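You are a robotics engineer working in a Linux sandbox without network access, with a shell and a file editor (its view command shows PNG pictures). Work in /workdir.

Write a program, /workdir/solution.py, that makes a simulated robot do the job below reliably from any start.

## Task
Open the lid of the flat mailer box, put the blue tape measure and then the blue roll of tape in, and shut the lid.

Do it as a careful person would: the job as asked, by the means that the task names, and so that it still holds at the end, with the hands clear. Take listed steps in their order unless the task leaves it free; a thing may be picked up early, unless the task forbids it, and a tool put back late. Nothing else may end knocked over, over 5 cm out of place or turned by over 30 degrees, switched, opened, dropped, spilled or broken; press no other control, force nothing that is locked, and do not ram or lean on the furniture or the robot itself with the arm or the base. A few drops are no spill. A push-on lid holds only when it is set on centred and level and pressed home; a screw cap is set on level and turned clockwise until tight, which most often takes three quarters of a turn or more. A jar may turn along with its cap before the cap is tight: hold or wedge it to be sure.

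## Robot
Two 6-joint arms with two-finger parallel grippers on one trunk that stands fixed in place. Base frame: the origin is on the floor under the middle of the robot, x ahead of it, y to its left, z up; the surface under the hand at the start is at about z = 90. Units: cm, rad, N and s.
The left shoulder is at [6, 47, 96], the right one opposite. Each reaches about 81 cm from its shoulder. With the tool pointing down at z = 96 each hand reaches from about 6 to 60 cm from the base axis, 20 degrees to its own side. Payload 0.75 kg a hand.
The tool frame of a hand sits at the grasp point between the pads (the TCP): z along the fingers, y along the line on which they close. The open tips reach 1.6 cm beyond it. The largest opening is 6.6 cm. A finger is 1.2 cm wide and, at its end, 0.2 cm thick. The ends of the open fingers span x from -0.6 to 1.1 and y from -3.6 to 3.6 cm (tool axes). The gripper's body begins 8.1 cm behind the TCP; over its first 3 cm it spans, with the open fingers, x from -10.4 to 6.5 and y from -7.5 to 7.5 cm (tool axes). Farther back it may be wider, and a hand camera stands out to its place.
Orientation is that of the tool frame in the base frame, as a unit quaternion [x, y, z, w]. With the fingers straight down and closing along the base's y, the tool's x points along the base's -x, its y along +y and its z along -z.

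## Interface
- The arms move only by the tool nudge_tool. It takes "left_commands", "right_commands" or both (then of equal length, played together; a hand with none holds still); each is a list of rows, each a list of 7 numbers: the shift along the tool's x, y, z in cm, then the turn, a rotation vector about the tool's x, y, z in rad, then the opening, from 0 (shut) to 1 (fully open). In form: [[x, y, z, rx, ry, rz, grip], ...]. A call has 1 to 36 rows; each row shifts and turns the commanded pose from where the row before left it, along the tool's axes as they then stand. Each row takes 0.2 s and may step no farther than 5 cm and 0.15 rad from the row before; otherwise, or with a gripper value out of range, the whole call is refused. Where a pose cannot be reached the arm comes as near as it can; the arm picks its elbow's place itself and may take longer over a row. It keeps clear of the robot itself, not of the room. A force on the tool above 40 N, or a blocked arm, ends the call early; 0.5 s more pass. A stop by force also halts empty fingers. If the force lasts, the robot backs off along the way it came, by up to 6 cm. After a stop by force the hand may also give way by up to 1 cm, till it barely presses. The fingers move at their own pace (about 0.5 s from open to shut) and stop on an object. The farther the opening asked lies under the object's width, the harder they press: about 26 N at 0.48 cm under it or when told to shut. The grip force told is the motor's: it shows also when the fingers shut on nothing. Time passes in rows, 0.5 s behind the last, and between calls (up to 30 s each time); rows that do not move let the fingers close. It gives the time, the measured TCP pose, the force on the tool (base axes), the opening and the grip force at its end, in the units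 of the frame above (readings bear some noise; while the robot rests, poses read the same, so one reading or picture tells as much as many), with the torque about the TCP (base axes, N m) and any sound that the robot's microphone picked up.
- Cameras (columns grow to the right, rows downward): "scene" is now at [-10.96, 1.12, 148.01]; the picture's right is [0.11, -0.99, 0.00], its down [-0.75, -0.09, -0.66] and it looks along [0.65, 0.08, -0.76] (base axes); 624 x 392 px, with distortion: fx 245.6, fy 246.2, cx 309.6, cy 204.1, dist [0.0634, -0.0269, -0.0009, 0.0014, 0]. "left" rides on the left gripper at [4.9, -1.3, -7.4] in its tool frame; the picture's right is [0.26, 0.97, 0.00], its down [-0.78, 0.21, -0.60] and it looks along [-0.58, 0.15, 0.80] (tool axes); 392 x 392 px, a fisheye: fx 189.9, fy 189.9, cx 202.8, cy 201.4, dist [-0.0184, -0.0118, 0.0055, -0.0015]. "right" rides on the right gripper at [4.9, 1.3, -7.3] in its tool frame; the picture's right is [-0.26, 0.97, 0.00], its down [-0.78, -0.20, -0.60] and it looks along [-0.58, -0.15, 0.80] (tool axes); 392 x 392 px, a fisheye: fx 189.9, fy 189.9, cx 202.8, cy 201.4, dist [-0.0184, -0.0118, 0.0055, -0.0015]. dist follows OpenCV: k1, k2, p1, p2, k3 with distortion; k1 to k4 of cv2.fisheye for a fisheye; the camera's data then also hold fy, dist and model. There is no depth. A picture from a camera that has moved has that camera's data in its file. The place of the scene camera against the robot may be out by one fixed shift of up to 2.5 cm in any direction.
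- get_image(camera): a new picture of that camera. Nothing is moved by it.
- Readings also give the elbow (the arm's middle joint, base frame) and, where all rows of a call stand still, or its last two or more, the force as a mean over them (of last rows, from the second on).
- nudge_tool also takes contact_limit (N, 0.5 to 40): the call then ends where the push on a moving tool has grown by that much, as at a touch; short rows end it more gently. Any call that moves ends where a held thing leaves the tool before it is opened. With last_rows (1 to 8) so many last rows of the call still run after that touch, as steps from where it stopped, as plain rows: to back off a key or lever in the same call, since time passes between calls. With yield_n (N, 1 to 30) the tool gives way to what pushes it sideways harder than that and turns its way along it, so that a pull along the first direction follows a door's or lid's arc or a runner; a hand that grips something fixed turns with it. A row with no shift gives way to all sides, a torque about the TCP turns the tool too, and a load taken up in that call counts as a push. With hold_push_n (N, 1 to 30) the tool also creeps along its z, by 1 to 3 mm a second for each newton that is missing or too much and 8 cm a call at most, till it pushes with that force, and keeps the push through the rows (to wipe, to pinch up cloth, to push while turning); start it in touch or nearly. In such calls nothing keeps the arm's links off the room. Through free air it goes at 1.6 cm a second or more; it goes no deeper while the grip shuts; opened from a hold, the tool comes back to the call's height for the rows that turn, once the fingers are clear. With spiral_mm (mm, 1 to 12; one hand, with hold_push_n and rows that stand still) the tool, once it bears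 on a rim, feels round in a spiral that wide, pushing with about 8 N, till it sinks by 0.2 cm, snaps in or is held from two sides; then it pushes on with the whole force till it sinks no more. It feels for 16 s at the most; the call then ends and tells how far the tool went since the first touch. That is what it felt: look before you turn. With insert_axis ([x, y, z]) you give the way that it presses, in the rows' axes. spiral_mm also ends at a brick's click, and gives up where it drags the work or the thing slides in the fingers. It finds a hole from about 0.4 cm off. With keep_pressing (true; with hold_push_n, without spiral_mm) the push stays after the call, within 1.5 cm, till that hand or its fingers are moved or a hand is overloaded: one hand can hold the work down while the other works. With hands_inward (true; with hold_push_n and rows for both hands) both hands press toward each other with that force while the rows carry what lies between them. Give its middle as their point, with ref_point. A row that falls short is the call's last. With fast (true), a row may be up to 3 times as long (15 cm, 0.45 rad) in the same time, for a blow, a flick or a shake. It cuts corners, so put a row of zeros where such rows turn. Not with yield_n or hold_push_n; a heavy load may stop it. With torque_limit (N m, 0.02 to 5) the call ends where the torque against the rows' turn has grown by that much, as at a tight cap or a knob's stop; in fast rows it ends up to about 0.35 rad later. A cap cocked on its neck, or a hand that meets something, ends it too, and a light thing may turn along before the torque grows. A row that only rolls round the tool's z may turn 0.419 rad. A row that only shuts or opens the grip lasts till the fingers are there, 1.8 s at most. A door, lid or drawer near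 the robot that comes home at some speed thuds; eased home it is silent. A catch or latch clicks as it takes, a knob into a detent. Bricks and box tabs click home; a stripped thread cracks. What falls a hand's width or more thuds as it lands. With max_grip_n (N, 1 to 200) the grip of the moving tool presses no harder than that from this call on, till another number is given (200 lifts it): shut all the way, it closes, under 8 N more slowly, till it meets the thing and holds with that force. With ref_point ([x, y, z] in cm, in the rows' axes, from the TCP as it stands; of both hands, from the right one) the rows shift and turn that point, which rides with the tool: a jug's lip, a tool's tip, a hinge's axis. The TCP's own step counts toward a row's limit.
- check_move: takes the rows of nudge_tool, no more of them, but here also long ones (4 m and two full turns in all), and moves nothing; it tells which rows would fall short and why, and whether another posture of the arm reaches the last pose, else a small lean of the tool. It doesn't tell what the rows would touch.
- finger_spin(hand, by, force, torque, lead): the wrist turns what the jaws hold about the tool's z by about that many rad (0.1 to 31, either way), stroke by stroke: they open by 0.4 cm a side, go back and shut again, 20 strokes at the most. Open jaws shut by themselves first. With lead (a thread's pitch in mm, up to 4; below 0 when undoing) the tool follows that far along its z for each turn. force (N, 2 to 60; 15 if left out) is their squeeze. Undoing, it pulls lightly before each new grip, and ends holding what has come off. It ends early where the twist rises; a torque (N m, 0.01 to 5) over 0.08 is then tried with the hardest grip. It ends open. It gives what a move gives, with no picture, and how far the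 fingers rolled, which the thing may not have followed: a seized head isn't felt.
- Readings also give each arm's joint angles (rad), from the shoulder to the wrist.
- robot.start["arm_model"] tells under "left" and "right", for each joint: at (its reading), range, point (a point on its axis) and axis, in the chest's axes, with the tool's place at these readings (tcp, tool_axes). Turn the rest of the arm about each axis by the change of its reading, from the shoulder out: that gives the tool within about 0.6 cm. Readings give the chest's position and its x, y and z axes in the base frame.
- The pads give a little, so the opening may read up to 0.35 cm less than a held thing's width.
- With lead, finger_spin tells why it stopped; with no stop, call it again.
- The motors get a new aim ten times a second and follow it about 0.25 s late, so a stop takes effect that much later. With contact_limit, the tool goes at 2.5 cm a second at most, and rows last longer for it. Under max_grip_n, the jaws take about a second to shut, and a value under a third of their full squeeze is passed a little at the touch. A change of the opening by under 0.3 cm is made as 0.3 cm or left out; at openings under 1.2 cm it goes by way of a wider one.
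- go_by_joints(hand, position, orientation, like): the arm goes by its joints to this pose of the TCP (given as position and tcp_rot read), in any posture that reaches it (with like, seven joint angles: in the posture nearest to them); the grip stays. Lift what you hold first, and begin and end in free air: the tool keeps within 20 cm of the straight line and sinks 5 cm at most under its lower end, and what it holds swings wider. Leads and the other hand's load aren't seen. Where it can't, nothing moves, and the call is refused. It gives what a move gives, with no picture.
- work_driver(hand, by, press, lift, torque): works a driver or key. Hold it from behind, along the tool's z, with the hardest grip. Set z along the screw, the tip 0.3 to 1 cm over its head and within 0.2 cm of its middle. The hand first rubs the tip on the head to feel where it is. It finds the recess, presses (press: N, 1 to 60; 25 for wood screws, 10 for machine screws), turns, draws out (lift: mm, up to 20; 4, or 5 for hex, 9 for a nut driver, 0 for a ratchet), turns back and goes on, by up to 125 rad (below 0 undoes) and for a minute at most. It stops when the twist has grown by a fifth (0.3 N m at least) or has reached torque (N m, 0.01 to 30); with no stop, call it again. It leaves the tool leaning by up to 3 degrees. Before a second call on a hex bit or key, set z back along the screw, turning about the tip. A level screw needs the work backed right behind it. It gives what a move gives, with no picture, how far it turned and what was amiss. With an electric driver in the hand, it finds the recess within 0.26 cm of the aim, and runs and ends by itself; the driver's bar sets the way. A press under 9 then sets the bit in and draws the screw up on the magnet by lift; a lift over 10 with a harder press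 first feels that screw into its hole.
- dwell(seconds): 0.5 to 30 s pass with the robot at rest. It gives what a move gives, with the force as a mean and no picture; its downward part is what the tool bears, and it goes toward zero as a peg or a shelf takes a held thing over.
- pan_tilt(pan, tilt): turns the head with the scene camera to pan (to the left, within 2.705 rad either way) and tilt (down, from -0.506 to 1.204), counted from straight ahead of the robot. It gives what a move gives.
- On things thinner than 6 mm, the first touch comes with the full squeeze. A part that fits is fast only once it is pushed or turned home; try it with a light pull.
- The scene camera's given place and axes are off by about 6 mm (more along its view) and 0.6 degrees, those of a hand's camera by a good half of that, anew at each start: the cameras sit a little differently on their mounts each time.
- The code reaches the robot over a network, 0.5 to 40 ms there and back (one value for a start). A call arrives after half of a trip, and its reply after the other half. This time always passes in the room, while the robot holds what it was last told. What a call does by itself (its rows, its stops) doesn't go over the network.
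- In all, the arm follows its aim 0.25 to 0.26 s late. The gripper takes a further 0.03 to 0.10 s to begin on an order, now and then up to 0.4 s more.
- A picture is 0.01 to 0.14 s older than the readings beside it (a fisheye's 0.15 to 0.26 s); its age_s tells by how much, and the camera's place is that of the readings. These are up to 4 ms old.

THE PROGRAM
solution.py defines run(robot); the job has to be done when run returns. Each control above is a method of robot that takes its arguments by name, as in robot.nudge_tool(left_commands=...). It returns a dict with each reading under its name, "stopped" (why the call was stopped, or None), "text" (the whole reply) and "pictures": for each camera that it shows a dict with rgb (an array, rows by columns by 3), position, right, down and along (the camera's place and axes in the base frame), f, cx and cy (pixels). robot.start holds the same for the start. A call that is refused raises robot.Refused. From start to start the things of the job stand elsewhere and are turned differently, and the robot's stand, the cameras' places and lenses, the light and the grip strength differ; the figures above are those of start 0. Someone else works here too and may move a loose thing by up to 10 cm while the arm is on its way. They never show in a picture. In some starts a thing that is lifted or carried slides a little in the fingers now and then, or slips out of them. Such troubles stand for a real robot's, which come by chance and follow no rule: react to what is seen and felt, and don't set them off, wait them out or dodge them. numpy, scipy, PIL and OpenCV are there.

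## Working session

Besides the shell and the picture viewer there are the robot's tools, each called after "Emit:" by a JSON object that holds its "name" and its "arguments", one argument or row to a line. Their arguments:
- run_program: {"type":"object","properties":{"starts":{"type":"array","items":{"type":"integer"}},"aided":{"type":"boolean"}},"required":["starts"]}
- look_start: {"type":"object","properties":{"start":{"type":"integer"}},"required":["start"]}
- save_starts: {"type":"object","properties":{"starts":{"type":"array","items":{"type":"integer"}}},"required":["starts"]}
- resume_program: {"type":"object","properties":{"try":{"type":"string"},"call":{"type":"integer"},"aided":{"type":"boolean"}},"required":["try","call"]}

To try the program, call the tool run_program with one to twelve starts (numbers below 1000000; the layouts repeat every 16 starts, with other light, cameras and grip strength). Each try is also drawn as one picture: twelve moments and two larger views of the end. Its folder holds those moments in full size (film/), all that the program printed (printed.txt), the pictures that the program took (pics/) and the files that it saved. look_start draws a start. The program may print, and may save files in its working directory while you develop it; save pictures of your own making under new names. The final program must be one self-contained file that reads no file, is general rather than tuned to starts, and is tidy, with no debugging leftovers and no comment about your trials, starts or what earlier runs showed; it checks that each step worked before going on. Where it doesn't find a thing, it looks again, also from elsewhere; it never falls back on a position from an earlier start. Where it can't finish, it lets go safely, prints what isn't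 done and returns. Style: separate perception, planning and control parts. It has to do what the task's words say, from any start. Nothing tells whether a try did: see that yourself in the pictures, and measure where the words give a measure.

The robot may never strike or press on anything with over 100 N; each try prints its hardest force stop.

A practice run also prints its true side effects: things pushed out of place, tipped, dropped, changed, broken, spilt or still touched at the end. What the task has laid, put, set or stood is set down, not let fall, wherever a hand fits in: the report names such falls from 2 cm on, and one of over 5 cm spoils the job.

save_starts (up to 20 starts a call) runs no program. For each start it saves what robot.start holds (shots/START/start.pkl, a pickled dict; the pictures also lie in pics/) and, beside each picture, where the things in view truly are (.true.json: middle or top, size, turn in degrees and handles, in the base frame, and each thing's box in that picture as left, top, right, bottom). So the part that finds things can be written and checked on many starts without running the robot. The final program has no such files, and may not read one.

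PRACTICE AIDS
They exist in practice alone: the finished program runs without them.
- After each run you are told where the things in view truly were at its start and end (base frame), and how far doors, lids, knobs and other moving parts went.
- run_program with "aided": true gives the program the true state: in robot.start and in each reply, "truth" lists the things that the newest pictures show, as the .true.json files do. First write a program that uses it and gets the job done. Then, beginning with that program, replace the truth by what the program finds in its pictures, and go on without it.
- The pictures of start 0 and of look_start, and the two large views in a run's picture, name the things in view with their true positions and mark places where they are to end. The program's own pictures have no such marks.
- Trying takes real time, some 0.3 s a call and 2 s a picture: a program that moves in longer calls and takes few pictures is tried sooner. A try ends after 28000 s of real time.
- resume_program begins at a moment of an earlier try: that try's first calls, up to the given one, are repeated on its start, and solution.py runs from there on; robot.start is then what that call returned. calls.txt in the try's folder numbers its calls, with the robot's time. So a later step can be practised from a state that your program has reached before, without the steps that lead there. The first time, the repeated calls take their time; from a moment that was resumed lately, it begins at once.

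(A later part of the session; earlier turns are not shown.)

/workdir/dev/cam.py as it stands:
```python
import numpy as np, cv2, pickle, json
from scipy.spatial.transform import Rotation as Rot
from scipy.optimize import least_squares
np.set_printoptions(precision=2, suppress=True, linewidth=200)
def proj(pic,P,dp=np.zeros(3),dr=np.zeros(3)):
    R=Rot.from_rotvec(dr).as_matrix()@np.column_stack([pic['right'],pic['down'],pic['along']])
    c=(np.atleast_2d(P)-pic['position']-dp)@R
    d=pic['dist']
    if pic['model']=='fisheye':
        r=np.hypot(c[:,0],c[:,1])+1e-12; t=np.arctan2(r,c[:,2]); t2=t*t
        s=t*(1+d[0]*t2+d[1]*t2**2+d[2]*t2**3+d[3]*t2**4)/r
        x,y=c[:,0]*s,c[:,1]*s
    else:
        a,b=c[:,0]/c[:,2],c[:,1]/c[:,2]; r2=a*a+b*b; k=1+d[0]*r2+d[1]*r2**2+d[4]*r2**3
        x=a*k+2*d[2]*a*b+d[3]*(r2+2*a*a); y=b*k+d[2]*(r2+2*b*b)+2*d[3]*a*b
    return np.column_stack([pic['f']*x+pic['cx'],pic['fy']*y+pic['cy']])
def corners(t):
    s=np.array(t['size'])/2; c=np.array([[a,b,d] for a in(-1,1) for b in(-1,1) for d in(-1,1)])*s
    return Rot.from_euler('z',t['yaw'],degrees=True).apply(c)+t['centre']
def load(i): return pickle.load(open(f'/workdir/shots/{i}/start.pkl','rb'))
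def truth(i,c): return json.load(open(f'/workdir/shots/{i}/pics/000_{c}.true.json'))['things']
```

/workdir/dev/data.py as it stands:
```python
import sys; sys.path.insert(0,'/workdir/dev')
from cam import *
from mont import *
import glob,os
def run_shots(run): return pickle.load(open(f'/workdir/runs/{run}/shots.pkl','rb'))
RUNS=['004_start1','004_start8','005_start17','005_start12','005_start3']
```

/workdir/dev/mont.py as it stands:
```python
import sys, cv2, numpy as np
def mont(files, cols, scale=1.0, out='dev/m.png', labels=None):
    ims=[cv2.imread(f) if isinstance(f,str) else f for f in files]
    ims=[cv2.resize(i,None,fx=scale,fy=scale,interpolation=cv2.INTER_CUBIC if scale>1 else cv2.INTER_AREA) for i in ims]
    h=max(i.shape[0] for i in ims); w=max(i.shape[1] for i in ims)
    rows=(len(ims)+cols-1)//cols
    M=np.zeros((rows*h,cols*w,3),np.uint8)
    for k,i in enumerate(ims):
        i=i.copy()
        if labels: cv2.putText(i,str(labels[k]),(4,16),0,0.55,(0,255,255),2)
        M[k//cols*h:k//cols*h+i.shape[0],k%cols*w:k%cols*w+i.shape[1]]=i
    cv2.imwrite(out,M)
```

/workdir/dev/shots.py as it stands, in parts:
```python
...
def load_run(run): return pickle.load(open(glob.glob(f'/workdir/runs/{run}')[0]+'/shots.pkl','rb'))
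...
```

```bash
cd /workdir && ls runs/033_start101 runs/033_start101/film | head -60; cat runs/033_start101/log.txt; cat runs/033_start101/printed.txt; sed -n 85,112p runs/033_start101/calls.txt | cut -c1-220; cat dev/lib.py; cat dev/shots.py
```

```text
runs/033_start101:
calls.txt
film
film.png
log.txt
pics
printed.txt
shots.pkl
solution.py

runs/033_start101/film:
00_0s.png
01_23s.png
02_49s.png
03_74s.png
04_125s.png
05_161s.png
06_217s.png
07_270s.png
08_317s.png
09_365s.png
10_374s.png
11_394s.png
#2 s0 find_box [43.1 -9.7  8.1  0. ] err [-0.6 -0.1  1.1  0. ] offset [0.  0.  0.2]
#3 s1 survey tape [ 42.3  19.9  90.  -87.4] err [-0.3  0.1  0.  -0.4]
#6 s2 calibrate True [44.  -9.6  8.1  0. ] err [0.3 0.  1.1 0. ] offset [0.9 0.1 0.2]
#9 s3 box [44.  -9.6  8.2  0. ] err [ 0.3 -0.   1.2  0. ]
#10 s4 survey tape [ 43.1  20.   90.  -87.8] err [ 0.5  0.2  0.  -0.8]
#12 s5 box [44.  -9.6  8.5  0. ] err [0.3 0.  1.5 0. ]
#15 s6 box [44.  -9.5  8.6  0. ] err [0.3 0.1 1.6 0. ]
#18 s6 forked left 3.141592653589793 [16 16 18 20 23 23 23 23 23 23 23 23 23] [ 35  28  20  13   6  -1  -1  -1  -8 -16 -23 -30 -30] [10  0  0  0  0  0  0  0  0  0  0  0 10]
#20 s7 box [45.4 -9.7  5.5 25.1] err [0.4 0.2 1.5 2.5]
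#22 s8 box [ 46.2 -10.2   2.6  53.7] err [ 0.4 -0.2  0.6 -0.9]
#24 s9 box [ 46.4 -10.1   2.5  84.7] err [ 0.6 -0.   0.5  1.1]
#26 s10 box [ 46.2 -10.3   2.9 120. ] err [ 0.4 -0.2  0.9 -1.3]
#28 s11 box [ 45.8 -10.4   2.3 150. ] err [ 0.  -0.3  0.3  0. ]
#30 s12 box [ 45.8 -10.4   2.2 150. ] err [-0.  -0.3  0.2  0. ]
#33 s13 box [ 45.8 -10.3   2.2 150. ] err [-0.  -0.2  0.2  0. ]
#34 s14 survey tape [43.1 19.9 90.  90.2] err [ 0.5  0.1  0.  -2.8]
#37 s15 close tape [43.  18.6 90.6 98.7] err [ 0.4 -1.2  0.6  5.7] hand [ 43.1  18.6 104.5]
#40 s16 close tape [43.  18.9 90.7 98.3] err [ 0.4 -0.9  0.7  5.3] hand [ 42.9  18.3 100.6]
  #45 STOP stopped in row 3 (left hand): the force on the tool changed by as much as was asked; the commanded pose now lies on the row's line, as far along as the tool got 15
  #46 STOP stopped in row 6 (left hand): the force on the tool changed by as much as was asked; the commanded pose now lies on the row's line, as far along as the tool got 22
#46 s16 lower False [0.1 0.1 1.5] [ 16.4 -15.5   4.4]
#47 s16 fingers 6.6 6.6 at [43.1 18.9 97.8] lean 21
#50 s17 box [ 45.8 -10.3   2.2 150. ] err [ 0.  -0.2  0.2  0. ]
#51 s18 survey tape [43.  19.9 90.  90.1] err [ 0.4  0.1  0.  -2.9]
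#54 s19 close tape [43.1 18.6 90.6 97.9] err [ 0.5 -1.2  0.6  4.9] hand [ 42.9  19.2 105.4]
#58 s20 close tape [43.  18.7 90.9 99.1] err [ 0.4 -1.1  0.9  6.1] hand [ 43.1  18.6 100.6]
#60 s20 lower True [ 0.  -0.1  0.2] [ 2.9 -4.1  6.2]
#62 s20 fingers 0 3.17 at [43.  18.6 96. ] lean 18
#63 s21 box [ 45.6 -10.3   2.5 149.4] err [-0.2 -0.2  0.5 -0.6]
#73 s21 touch_down [ 0.  -0.1  0.2] aim [ 0.   0.  -1.2] [ 10.2 -11.   22. ]
#74 s21 fingers 6.6 6.58 at [43.1 18.5 95.2] lean 19
#77 s22 box [ 45.8 -10.3   2.3 150. ] err [ 0.  -0.2  0.3  0. ]
#78 s23 survey tape [ 43.3  19.9  90.  -87.5] err [ 0.4  0.   0.  -3.5]
#81 s24 close tape [ 43.3  18.7  90.7 -80.1] err [ 0.4 -1.2  0.7  3.9] hand [ 43.   18.8 104.8]
#85 s25 close tape [ 43.3  18.7  91.  -78.4] err [ 0.4 -1.2  1.   5.6] hand [ 43.2  18.5 100.6]
#88 s25 lower True [ 0.1 -0.   0.2] [ 5.1 -4.8  5.6]
#91 s25 fingers 0 3.17 at [43.4 18.5 96. ] lean 19
#92 s26 box [ 45.8 -10.3   2.3 150. ] err [-0.  -0.2  0.3  0. ]
#98 s26 touch_down [-0.  -0.1  1.2] aim [0.  0.  0.2] [ 11.  -12.7  15.3]
#99 s26 fingers 5.25 5.28 at [38.6  0.1 96.2] lean 21
#102 s27 close tape [ 38.7  -0.9  90.4 102.1] err [-0.3 -0.2 -0.   5.1] hand [ 38.2   0.4 105.9]
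#105 s28 box [ 43.2 -20.1   1.1 150. ] err [-0.  -0.4  0.1  0. ]
#106 s29 survey roll [50.4 23.3 90.   0. ] err [0.  0.2 0.  0. ]
#109 s30 close roll [49.3 22.3 90.6  0. ] err [-1.1 -0.8  0.6  0. ] hand [44.8 23.2 99.8]
#113 s31 close roll [49.1 22.5 90.7  0. ] err [-1.3 -0.6  0.7  0. ] hand [46.4 22.4 95.7]
#115 s31 lower True [ 0.2 -0.2  0.4] [ 0.9 -2.1  7.5]
#119 s31 fingers 0 0.0 at [48.6 22.5 93.1] lean 45
#120 s31 fingers 6.6 6.58 at [48.6 22.5 93.1] lean 45
#123 s32 box [ 43.2 -20.1   1.3 150. ] err [ 0.  -0.4  0.3  0. ]
#124 s33 survey roll [53.1 23.  90.   0. ] err [0.2 0.2 0.  0. ]
#127 s34 close roll [51.7 21.8 90.8  0. ] err [-1.2 -1.   0.8  0. ] hand [47.7 21.8 99.8]
#130 s35 close roll [51.9 22.2 90.6  0. ] err [-1.  -0.6  0.6  0. ] hand [46.2 21.7 99. ]
#134 s36 close roll [51.5 22.3 90.7  0. ] err [-1.4 -0.5  0.7  0. ] hand [49.  22.2 95.7]
#139 s36 lower True [-0. -0.  1.] [ 1.4 -1.9  7. ]
#146 s36 fingers 0 4.95 at [51.1 22.2 93. ] lean 44
#147 s37 box [ 43.2 -20.    1.2 149.9] err [ 0.  -0.3  0.2 -0.1]
#154 s37 touch_down [ 0.1 -0.3  0.6] aim [-0.  -0.  -1.2] [ 16.4 -13.1  13. ]
#155 s37 fingers 6.6 6.6 at [49.6 -5.  93.4] lean 46
#158 s38 close roll [ 49.5  -5.6  91.  -80.1] err [-0.5  1.   0.6  0. ] hand [49.2 -4.5 99.9]
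#159 s38 fingers 6.6 6.6 at [ 49.2  -4.5 100. ] lean 43
#162 s39 box [ 43.2 -20.    1.2 150. ] err [ 0.  -0.3  0.2  0. ]
#164 s40 box [ 43.2 -20.    1.2 150. ] err [ 0.  -0.3  0.2  0. ]
#166 s40 forked left 0 [23 23 23 23 23 23 23 23 23 23 23 23 20] [-8 -8 -8 -1 -1 -1 -1 -1 -1 -1 -1 -1  6] [10 10 10 10 10 10 10 10 10 10 10 10 10]
#168 s41 box [ 43.1 -20.2   1.9 127. ] err [-0.1 -0.5  0.9 -0.3]
#170 s42 box [ 42.9 -19.9   1.2  95.3] err [-0.3 -0.2  0.2 -1.4]
#172 s43 box [ 43.1 -19.7   1.7  61.7] err [-0.1 -0.   0.7  3.9]
#174 s44 box [ 42.9 -19.7   2.   24.3] err [-0.3  0.   1.   1. ]
#176 s45 box [ 43.1 -19.6   2.    1.1] err [-0.1  0.1  1.   1.1]
#178 s46 box [ 42.9 -19.7   1.8   1.3] err [-0.3  0.   0.8  1.3]
cpu 103
Trying the tape measure again: the fingers met something on their way down.
Trying the tape measure again: the left hand was stopped: out of reach.
Trying the roll of tape again: the fingers closed to 0.0 cm.
Done: both things are in the box, and its lid is shut.
85 210.3 s get_image
86 216.7 s nudge_tool
87 217.4 s nudge_tool
88 220.2 s nudge_tool
89 220.9 s nudge_tool
90 221.6 s nudge_tool
91 223.1 s nudge_tool
92 223.1 s get_image
93 225.7 s nudge_tool
94 234.2 s nudge_tool
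95 235.9 s nudge_tool
96 236.7 s nudge_tool
97 238.4 s nudge_tool
98 239.3 s nudge_tool
99 240.3 s nudge_tool
100 242.6 s nudge_tool
101 243.6 s dwell
102 243.6 s get_image
103 254.2 s nudge_tool
104 256.0 s nudge_tool
105 256.0 s get_image
106 256.6 s get_image
107 264.8 s nudge_tool
108 265.8 s dwell
109 265.9 s get_image
110 267.3 s nudge_tool
111 268.0 s nudge_tool
112 269.1 s dwell
import sys; sys.path.insert(0,'/workdir/dev')
import glob
_src=''.join(open(f).read() for f in sorted(glob.glob('/workdir/src/*.py')))
exec(compile(_src,'all','exec'))
from data import load,truth,run_shots,RUNS,mont,pickle
np.set_printoptions(precision=2, suppress=True, linewidth=200)
def tdict(T): return T if isinstance(T,dict) else {t['name']:t for t in T}
def tbox(T):
    b=T['white-lined mailer box']; return Box(*b['centre'][:2],(b['yaw']-90)*DEG,T['white-lined mailer box lid']['now']*DEG)
def tthings(T):
    out={}
    for sh,n in((MEASURE,'tape measure'),(ROLL,'insulating tape roll')):
        t=T[n]
        if sh is MEASURE and t['tilt']>60: sh=MEASURE_LYING
        out[sh.name]=Thing(sh,*t['centre'][:2],t['yaw']*DEG,t['foot_top_z'][0])
    return out
def overlay(view,solids,zoom=1.0,corner=(0,0),size=None,gamma=0.7):
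    im=view.lens['rgb'][:,:,::-1]; corner=np.array(corner,float)
    size=size or (int(im.shape[1]*zoom),int(im.shape[0]*zoom))
    im=cv2.warpAffine(np.ascontiguousarray(im),np.column_stack([np.eye(2),-corner])*zoom,size,flags=cv2.INTER_CUBIC)
    im=np.clip((im/255.)**gamma*255,0,255).astype(np.uint8)
    for s in solids:
        c=view.paint(np.zeros(im.shape[:2],np.uint8),s.patches(view.eye),corner,zoom)
        e=(c!=np.roll(c,1,0))|(c!=np.roll(c,1,1)); im[e]=(0,255,0)
    return im
def tool(readings,side):
    p=shift(*readings[side+'_position']); p[:3,:3]=Rotation.from_quat(readings[side+'_tcp_rot']).as_matrix(); return p
def moved_balls(pose,b): return np.column_stack([transform(pose,b[:,:3]),b[:,3]])
def hview(s,wood=None):
    v=View(s['pic'],wood if wood is not None else wood_colour(s['pic']['rgb'])); v.hide(moved_balls(tool(s['readings'],s['cam']),finger_balls(s['readings'][s['cam']+'_width']))); return v
"""Shows logged shots with the program's beliefs drawn in: shots.py RUN i j k ... [-z zoom]"""
from lib import *
def load_run(run): return pickle.load(open(glob.glob(f'/workdir/runs/{run}')[0]+'/shots.pkl','rb'))
def things_of(s): return {k:Thing(SHAPES[v[0]],*v[1:]) for k,v in s['things'].items()}
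class FakeLink:
    def __init__(s,start,r): s.start=start; s.readings=r
def shot_view(d,s,mask=True):
    wood=wood_colour([t for t in d['shots'] if t['cam']==s['cam']][0]['pic']['rgb'])
    if s['cam']=='scene':
        v=View(s['pic'],wood,s['offset'])
        if mask:
            for side in('left','right'): v.hide(Hand(FakeLink(d['start'],s['readings']),side).balls())
        return v
    return hview(s,wood) if mask else View(s['pic'],wood)
if __name__=='__main__':
    d=load_run(sys.argv[1]); ims=[];lab=[]
    for i in map(int,sys.argv[2:]):
        s=d['shots'][i]; v=shot_view(d,s); im=overlay(v,([Box(**s['box'])] if s['box'] else [])+list(things_of(s).values()))
        im[v.clear==0]=(im[v.clear==0]*0.7+np.array([0,0,50])).astype(np.uint8)
        ims.append(cv2.copyMakeBorder(im,0,0,0,624-im.shape[1],cv2.BORDER_CONSTANT)); lab.append(f"s{i} #{s['n']}")
    mont(ims,2,1.2,'/workdir/dev/m0.png',lab)
```

```bash
cd /workdir/dev && python - <<'E'
from shots import *
d=load_run('033_start101')
for i in range(24,34):
    s=d['shots'][i]; T=s['truth']
    print(i,s['n'],s['cam'],s['seen'])
    for k in ('white-lined mailer box','tape measure'):
        print('   ',k,np.round(T[k]['centre'],1),T[k].get('yaw'),T[k].get('tilt'))
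E
python shots.py 033_start101 26 27 28 29
```

```text
24 81 left ['white-lined mailer box lid', 'tape measure', 'white-lined mailer box', 'insulating tape roll', 'white-lined mailer box end flap', 'staple gun magazine slider', 'staple gun lever', 'staple gun', 'marker cap', 'sachet', 'tape gun', 'sachet', 'tape gun pressure roller', 'marker pen', 'order box short left flap', 'box of cable clips']
    white-lined mailer box [ 45.8 -10.1  94.4] 92.0 0
    tape measure [42.9 19.9 93.3] 96.0 1
25 85 left ['white-lined mailer box lid', 'tape measure', 'white-lined mailer box', 'insulating tape roll', 'white-lined mailer box end flap', 'staple gun magazine slider', 'staple gun', 'staple gun lever', 'marker cap', 'sachet', 'tape gun', 'sachet', 'tape gun pressure roller', 'marker pen', 'order box short left flap', 'box of cable clips']
    white-lined mailer box [ 45.8 -10.1  94.4] 92.0 0
    tape measure [42.9 19.9 93.3] 96.0 1
26 92 scene ['white-lined mailer box lid', 'tape measure', 'white-lined mailer box', 'insulating tape roll', 'white-lined mailer box end flap', 'staple gun magazine slider', 'staple gun', 'staple gun lever', 'marker cap', 'sachet', 'tape gun', 'sachet', 'tape gun pressure roller', 'marker pen', 'order box short left flap', 'box of cable clips']
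    white-lined mailer box [ 45.8 -10.1  94.4] 92.0 0
    tape measure [43.2 20.  93.3] 99.0 0
27 102 left ['white-lined mailer box lid', 'tape measure', 'white-lined mailer box', 'insulating tape roll', 'white-lined mailer box end flap', 'order box long front flap', 'marker cap', 'sachet', 'order box short left flap', 'tape gun', 'sachet', 'tape gun pressure roller', 'marker pen', 'staple gun lever', 'staple gun', 'order box']
    white-lined mailer box [ 43.2 -19.7  94.4] 91.0 0
    tape measure [39.  -0.7 93.7] -83.0 1
28 105 scene ['white-lined mailer box lid', 'tape measure', 'white-lined mailer box', 'insulating tape roll', 'staple gun lever', 'marker cap', 'sachet', 'cable reel fourth socket flap', 'staple gun', 'tape gun', 'sachet', 'cable reel first socket flap', 'cable reel third socket flap', 'tape gun pressure roller', 'cable reel second socket flap', 'marker pen']
    white-lined mailer box [ 43.2 -19.7  94.4] 91.0 0
    tape measure [39.  -0.7 93.7] -83.0 1
29 106 scene ['white-lined mailer box lid', 'tape measure', 'white-lined mailer box', 'insulating tape roll', 'staple gun lever', 'marker cap', 'sachet', 'cable reel fourth socket flap', 'staple gun', 'tape gun', 'sachet', 'cable reel first socket flap', 'cable reel third socket flap', 'tape gun pressure roller', 'cable reel second socket flap', 'marker pen']
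    white-lined mailer box [ 43.2 -19.7  94.4] 91.0 0
    tape measure [39.  -0.7 93.7] -83.0 1
30 109 left ['white-lined mailer box lid', 'tape measure', 'white-lined mailer box', 'insulating tape roll', 'staple gun magazine slider', 'staple gun', 'staple gun lever', 'white-lined mailer box end flap', 'marker cap', 'sachet', 'tape gun', 'sachet', 'tape gun pressure roller', 'marker pen', 'cable reel second socket flap', 'cable reel third socket flap']
    white-lined mailer box [ 43.2 -19.7  94.4] 91.0 0
    tape measure [39.  -0.7 93.7] -83.0 1
31 113 left ['white-lined mailer box lid', 'tape measure', 'white-lined mailer box', 'insulating tape roll', 'staple gun magazine slider', 'staple gun', 'staple gun lever', 'white-lined mailer box end flap', 'marker cap', 'sachet', 'tape gun', 'sachet', 'tape gun pressure roller', 'marker pen', 'box of cable clips', 'cable reel second socket flap']
    white-lined mailer box [ 43.2 -19.7  94.4] 91.0 0
    tape measure [39.  -0.7 93.7] -83.0 1
32 123 scene ['white-lined mailer box lid', 'tape measure', 'white-lined mailer box', 'insulating tape roll', 'staple gun lever', 'marker cap', 'sachet', 'cable reel fourth socket flap', 'staple gun', 'tape gun', 'sachet', 'cable reel first socket flap', 'cable reel third socket flap', 'tape gun pressure roller', 'cable reel second socket flap', 'marker pen']
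    white-lined mailer box [ 43.2 -19.7  94.4] 91.0 0
    tape measure [39.  -0.7 93.7] -83.0 1
33 124 scene ['white-lined mailer box lid', 'tape measure', 'white-lined mailer box', 'insulating tape roll', 'staple gun lever', 'marker cap', 'sachet', 'cable reel fourth socket flap', 'staple gun', 'tape gun', 'sachet', 'cable reel first socket flap', 'cable reel third socket flap', 'tape gun pressure roller', 'cable reel second socket flap', 'marker pen']
    white-lined mailer box [ 43.2 -19.7  94.4] 91.0 0
    tape measure [39.  -0.7 93.7] -83.0 1
```

View /workdir/dev/m0.png

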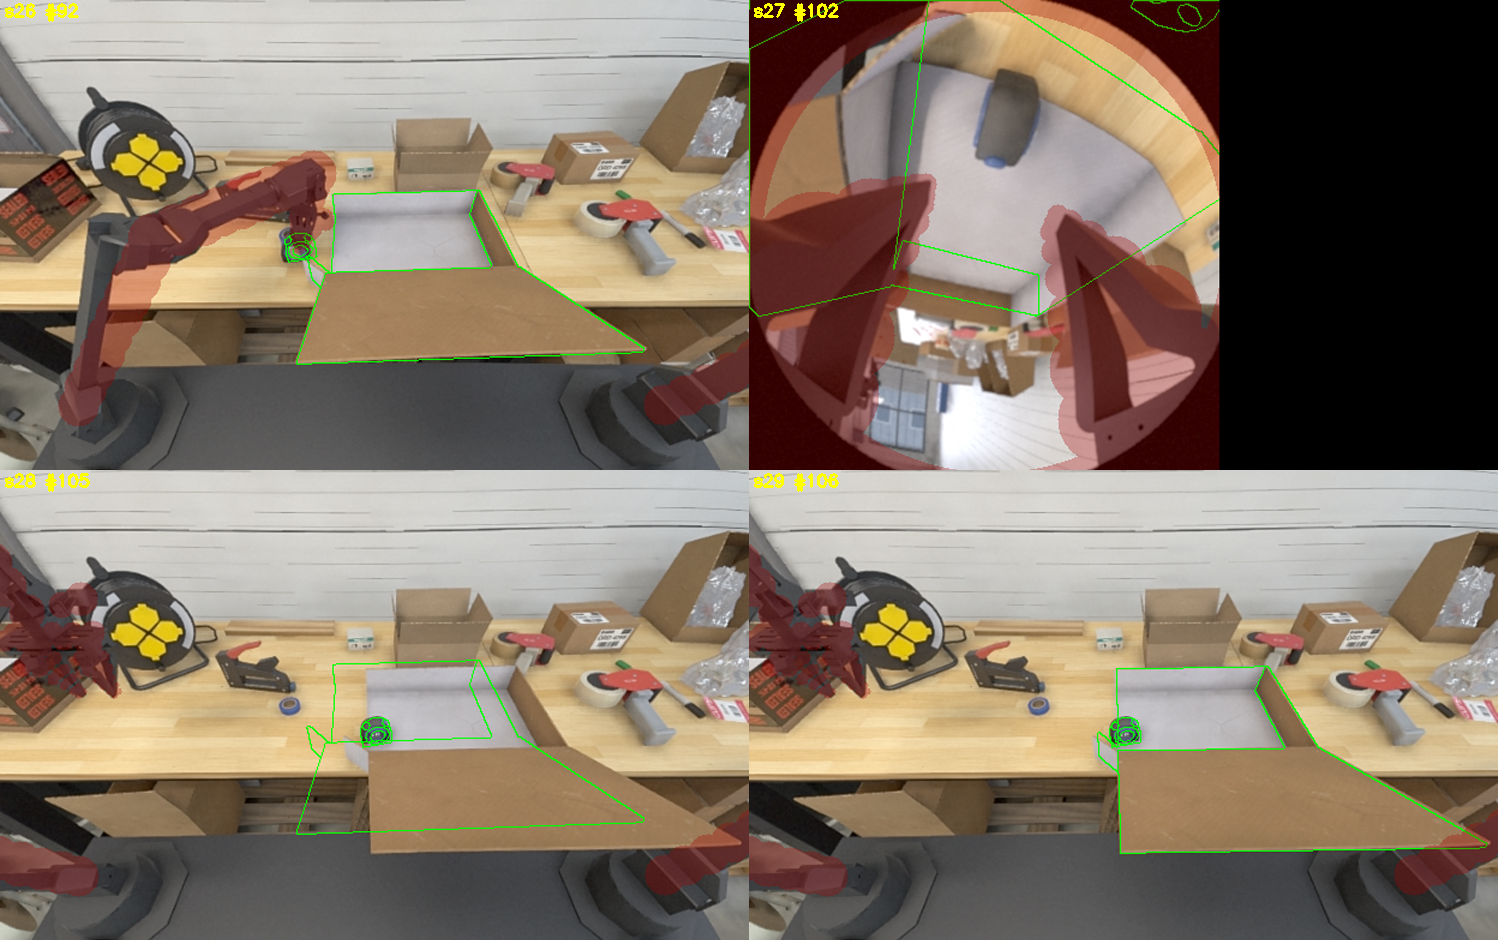

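```bash
cd /workdir && cp solution.py dev/last_mishap_build.py && cat > solution.py <<'E'
import numpy as np
def run(robot):
    s=robot.start
    print(s['left_position'], s['left_force'])
    for cam in ('scene','left'):
        r=robot.get_image(camera=cam)
        for t in r.get('truth',[]):
            if t['name'] in ('tape measure','white-lined mailer box','white-lined mailer box end flap'): print(cam,t)
E
```

```text
(no output)
```

Emit:
{"name": "resume_program", "arguments": {
  "try": "033_start101",
  "call": 94,
  "aided": true
}}

```text
start 101: the program ran to its end; ended at 234 s after 2 calls; force stops 0; side effects: mailer was pushed out of place; tape measure is still touched; picture: runs/034_start101/film.png
truly, at the start (base frame, cm): white-lined mailer box lid middle [43.7, -9.6, 99.0], turned to -0.0 degrees (shut 0.0, open 150.0); tape measure middle [42.6, 19.8, 93.3], turned 93.0 degrees; white-lined mailer box middle [43.7, -9.6, 94.4], turned 97.0 degrees; insulating tape roll middle [50.4, 23.1, 90.9], turned -23.0 degrees; staple gun lever middle [59.8, 35.6, 103.2], turned to -0.0 degrees (shut 0.0, open 22.0); tape gun middle [47.6, -69.9, 93.3], turned -86.0 degrees; cable reel fourth socket flap middle [61.8, 64.4, 106.4], turned to 0.0 degrees (shut 0.0, open 95.0); tape gun tape roll middle [54.8, -63.8, 92.8], turned to 0.1 degrees (shut 0.0, open 360.0); staple gun middle [59.5, 33.6, 96.1], turned -99.0 degrees; cable reel first socket flap middle [65.4, 60.3, 109.6], turned to 0.0 degrees (shut 0.0, open 95.0); cable reel third socket flap middle [63.8, 62.0, 100.9], turned to -0.0 degrees (shut 0.0, open 95.0); cable reel second socket flap middle [67.5, 58.0, 104.1], turned to -0.0 degrees (shut 0.0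, open 95.0); white-lined mailer box end flap middle [29.3, 12.1, 94.6], turned to 43.0 degrees (shut 0.0, open 120.0); tape gun pressure roller middle [52.0, -75.3, 93.6], turned to -0.0 degrees (shut 0.0, open 360.0); staple gun magazine slider middle [57.9, 23.4, 91.6], slid to 0.0 (shut 0.0, open 9.0); tape gun middle [68.8, -48.6, 93.3], turned -112.0 degrees
truly, at the end (base frame, cm): white-lined mailer box lid middle [16.1, -20.3, 106.2], turned to 150.0 degrees (shut 0.0, open 150.0); tape measure middle [39.6, 2.1, 94.3], turned -61.0 degrees; white-lined mailer box middle [43.1, -19.7, 94.4], turned 91.0 degrees; insulating tape roll middle [50.4, 23.1, 90.9], turned -23.0 degrees; white-lined mailer box end flap middle [30.7, 3.6, 94.6], turned to 49.3 degrees (shut 0.0, open 120.0); staple gun magazine slider middle [57.9, 23.4, 91.6], slid to 0.0 (shut 0.0, open 9.0); marker cap middle [47.8, -86.0, 91.0], turned -84.0 degrees; order box long front flap middle [65.4, -20.0, 104.6], turned to 108.0 degrees (shut 0.0, open 190.0); sachet middle [47.8, -94.5, 90.8]; order box short left flap middle [75.0, -7.3, 104.2], turned to 102.0 degrees (shut 0.0, open 190.0); staple gun middle [59.5, 33.6, 96.1], turned -99.0 degrees; tape gun middle [47.6, -69.9, 93.3], turned -86.0 degrees; sachet middle [41.4, -111.4, 90.8]; staple gun lever middle [59.8, 35.6, 103.2], turned to -0.0 degrees (shut 0.0, open 22.0); tape gun pressure roller middle [52.0, -75.3, 93.6], turned to -0.0 degrees (shut 0.0, open 360.0); marker pen middle [53.2, -85.4, 90.8], turned -84.0 degrees
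truly, parts that move: white-lined mailer box lid turns from 0 (shut) to 150 (open) degrees: -0 at the start, -0 to 150 on the way, 150 at the end; staple gun lever turns from 0 (shut) to 22 (open) degrees: -0 at the start, -0 to -0 on the way, -0 at the end; cable reel fourth socket flap turns from 0 (shut) to 95 (open) degrees: 0 at the start, 0 to 0 on the way, 0 at the end; tape gun tape roll turns from 0 (shut) to 360 (open) degrees: 0.1 at the start, 0.1 to 0.1 on the way, 0.1 at the end; cable reel first socket flap turns from 0 (shut) to 95 (open) degrees: 0 at the start, 0 to 0 on the way, 0 at the end; cable reel third socket flap turns from 0 (shut) to 95 (open) degrees: -0 at the start, -0 to -0 on the way, -0 at the end; cable reel second socket flap turns from 0 (shut) to 95 (open) degrees: -0 at the start, -0 to -0 on the way, -0 at the end; white-lined mailer box end flap turns from 0 (shut) to 120 (open) degrees: 43 at the start, 43 to 49.3 on the way, 49.3 at the end
[39.34, 2.64, 97.23] [12.6, -13.8, 0.9]
scene {'name': 'tape measure', 'centre': [39.6, 2.2, 94.3], 'size': [7.2, 3.2, 6.7], 'yaw': -61.0, 'tilt': 9, 'foot_top_z': [90.3, 98.2]}
scene {'name': 'white-lined mailer box', 'centre': [43.1, -19.7, 94.4], 'size': [42.0, 29.0, 8.8], 'yaw': 91.0, 'tilt': 0, 'foot_top_z': [90.0, 98.8]}
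scene {'name': 'white-lined mailer box end flap', 'centre': [30.7, 3.6, 94.6], 'handles': [[32.6, 6.1, 94.6]], 'moves': 'turns', 'axis': [0.0, 0.0, 1.0], 'pivot': [28.5, 0.7, 90.0], 'now': 49.3, 'shut_open': [0.0, 120.0]}
left {'name': 'tape measure', 'centre': [39.6, 2.1, 94.3], 'size': [7.2, 3.2, 6.7], 'yaw': -61.0, 'tilt': 9, 'foot_top_z': [90.3, 98.2]}
left {'name': 'white-lined mailer box', 'centre': [43.1, -19.7, 94.4], 'size': [42.0, 29.0, 8.8], 'yaw': 91.0, 'tilt': 0, 'foot_top_z': [90.0, 98.8]}
left {'name': 'white-lined mailer box end flap', 'centre': [30.7, 3.6, 94.6], 'handles': [[32.6, 6.1, 94.6]], 'moves': 'turns', 'axis': [0.0, 0.0, 1.0], 'pivot': [28.5, 0.7, 90.0], 'now': 49.3, 'shut_open': [0.0, 120.0]}
```

```bash
cd /workdir/dev && cat t_carry.py | head -50; cat data.py; grep -h "touch_down\|fingers 0" ../runs/02[0-6]_*/log.txt | awk '/touch_down/{print $4,$5,$6,$7}' | head -0; ls ../runs | awk -F_ '{print $1}' | uniq -c | tr '\n' ' '
```

```text
from shots import *
import time
def state(d,i):
    s=d['shots'][i]; link=FakeLink(d['start'],s['readings']); hands=[Hand(link,k) for k in('left','right')]
    w=Watch(link,hands); w.box=Box(**s['box']); w.things=things_of(s); w.packed=s['packed']
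    j=max(k for k in range(i) if d['shots'][k]['tag']=='survey'); w.overview=shot_view(d,d['shots'][j])
    w.overview.cover([w.things[n] for n in w.packed],margin=5)
    w.in_overview=[x.thing for x in find_things(w.overview,w.wanted()).values()]; w.note([])
    return w,hands[0]
ims=[];lab=[]
for run in sys.argv[1:]:
    d=load_run(run)
    for i,s in enumerate(d['shots']):
        if s['tag']=='follow_box' and 2<s['readings']['left_width']<6.2 and s['readings']['left_grasp_force']>8:
            w,h=state(d,i); name=w.wanted()[0]; t=w.things[name]; in_thing=np.linalg.inv(t.pose())@h.pose(); room=w.room(without=name)
            place,_=plan_drop(h.arm,room,w.box,t.shape,in_thing,hindrance(h.arm,room,w.box,ROLL) if name!=ROLL.name else None)
            load=load_balls(t.shape,in_thing); t0=time.time()
            start=shift(z=2.5)@h.pose(); goal=shift(z=3)@place@in_thing
            path=plan_travel(h.arm,room,start,goal,hand_balls(h.width()),load); dt=time.time()-t0
            old=plan_travel(h.arm,room,start,goal,np.vstack([hand_balls(h.width()),load]))
            k=5; im=np.full((50*k,70*k,3),255,np.uint8); px=lambda p:tuple(int(v) for v in((50-p[1])*k,(65-p[0])*k))
            xs,ys=grid(np.arange(15,65,.5),np.arange(-20,50,.5)); P=np.column_stack([xs,ys,np.full(len(xs),92.)])
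            for p in P[room.distance(P)<0.4]: cv2.circle(im,px(p),1,(120,120,120),-1)
            for pa,r in((old,1),(path,3)):
                for p in origin(pa@np.linalg.inv(in_thing)):
                    z=p[2]-90; cv2.circle(im,px(p),r,(0,160,0) if z<5 else (0,160,255) if z<9 else (0,0,255),-1)
            allb=np.vstack([hand_balls(h.width()),load])
            cl=[room.rate(h.arm,(pa[3:-3] if len(pa)>7 else pa),allb)[1].min() for pa in(old,path)]; zs=[origin(pa@np.linalg.inv(in_thing))[:,2]-90 for pa in(old,path)]
            print(run,name,'t %.1f'%dt,'clear',np.array(cl),'z max %.1f %.1f'%(zs[0].max(),zs[1].max()),'mean %.1f %.1f'%(zs[0].mean(),zs[1].mean()))
            ims.append(cv2.copyMakeBorder(im,1,1,1,1,cv2.BORDER_CONSTANT)); lab.append(run[4:]+name[:4])
mont(ims,5,1.3,'/workdir/dev/m0.png',lab)
import sys; sys.path.insert(0,'/workdir/dev')
from cam import *
from mont import *
import glob,os
def run_shots(run): return pickle.load(open(f'/workdir/runs/{run}/shots.pkl','rb'))
RUNS=['004_start1','004_start8','005_start17','005_start12','005_start3']
      1 002       1 003       2 004       4 005       2 006       4 007       3 009       4 010       6 011       1 012       1 013       1 014       1 015       5 016       1 017       8 018       8 019       8 020       4 021       8 022       1 023       6 024       1 025       4 026       8 027       1 029       1 030       1 031       1 032       6 033       1 034 
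```

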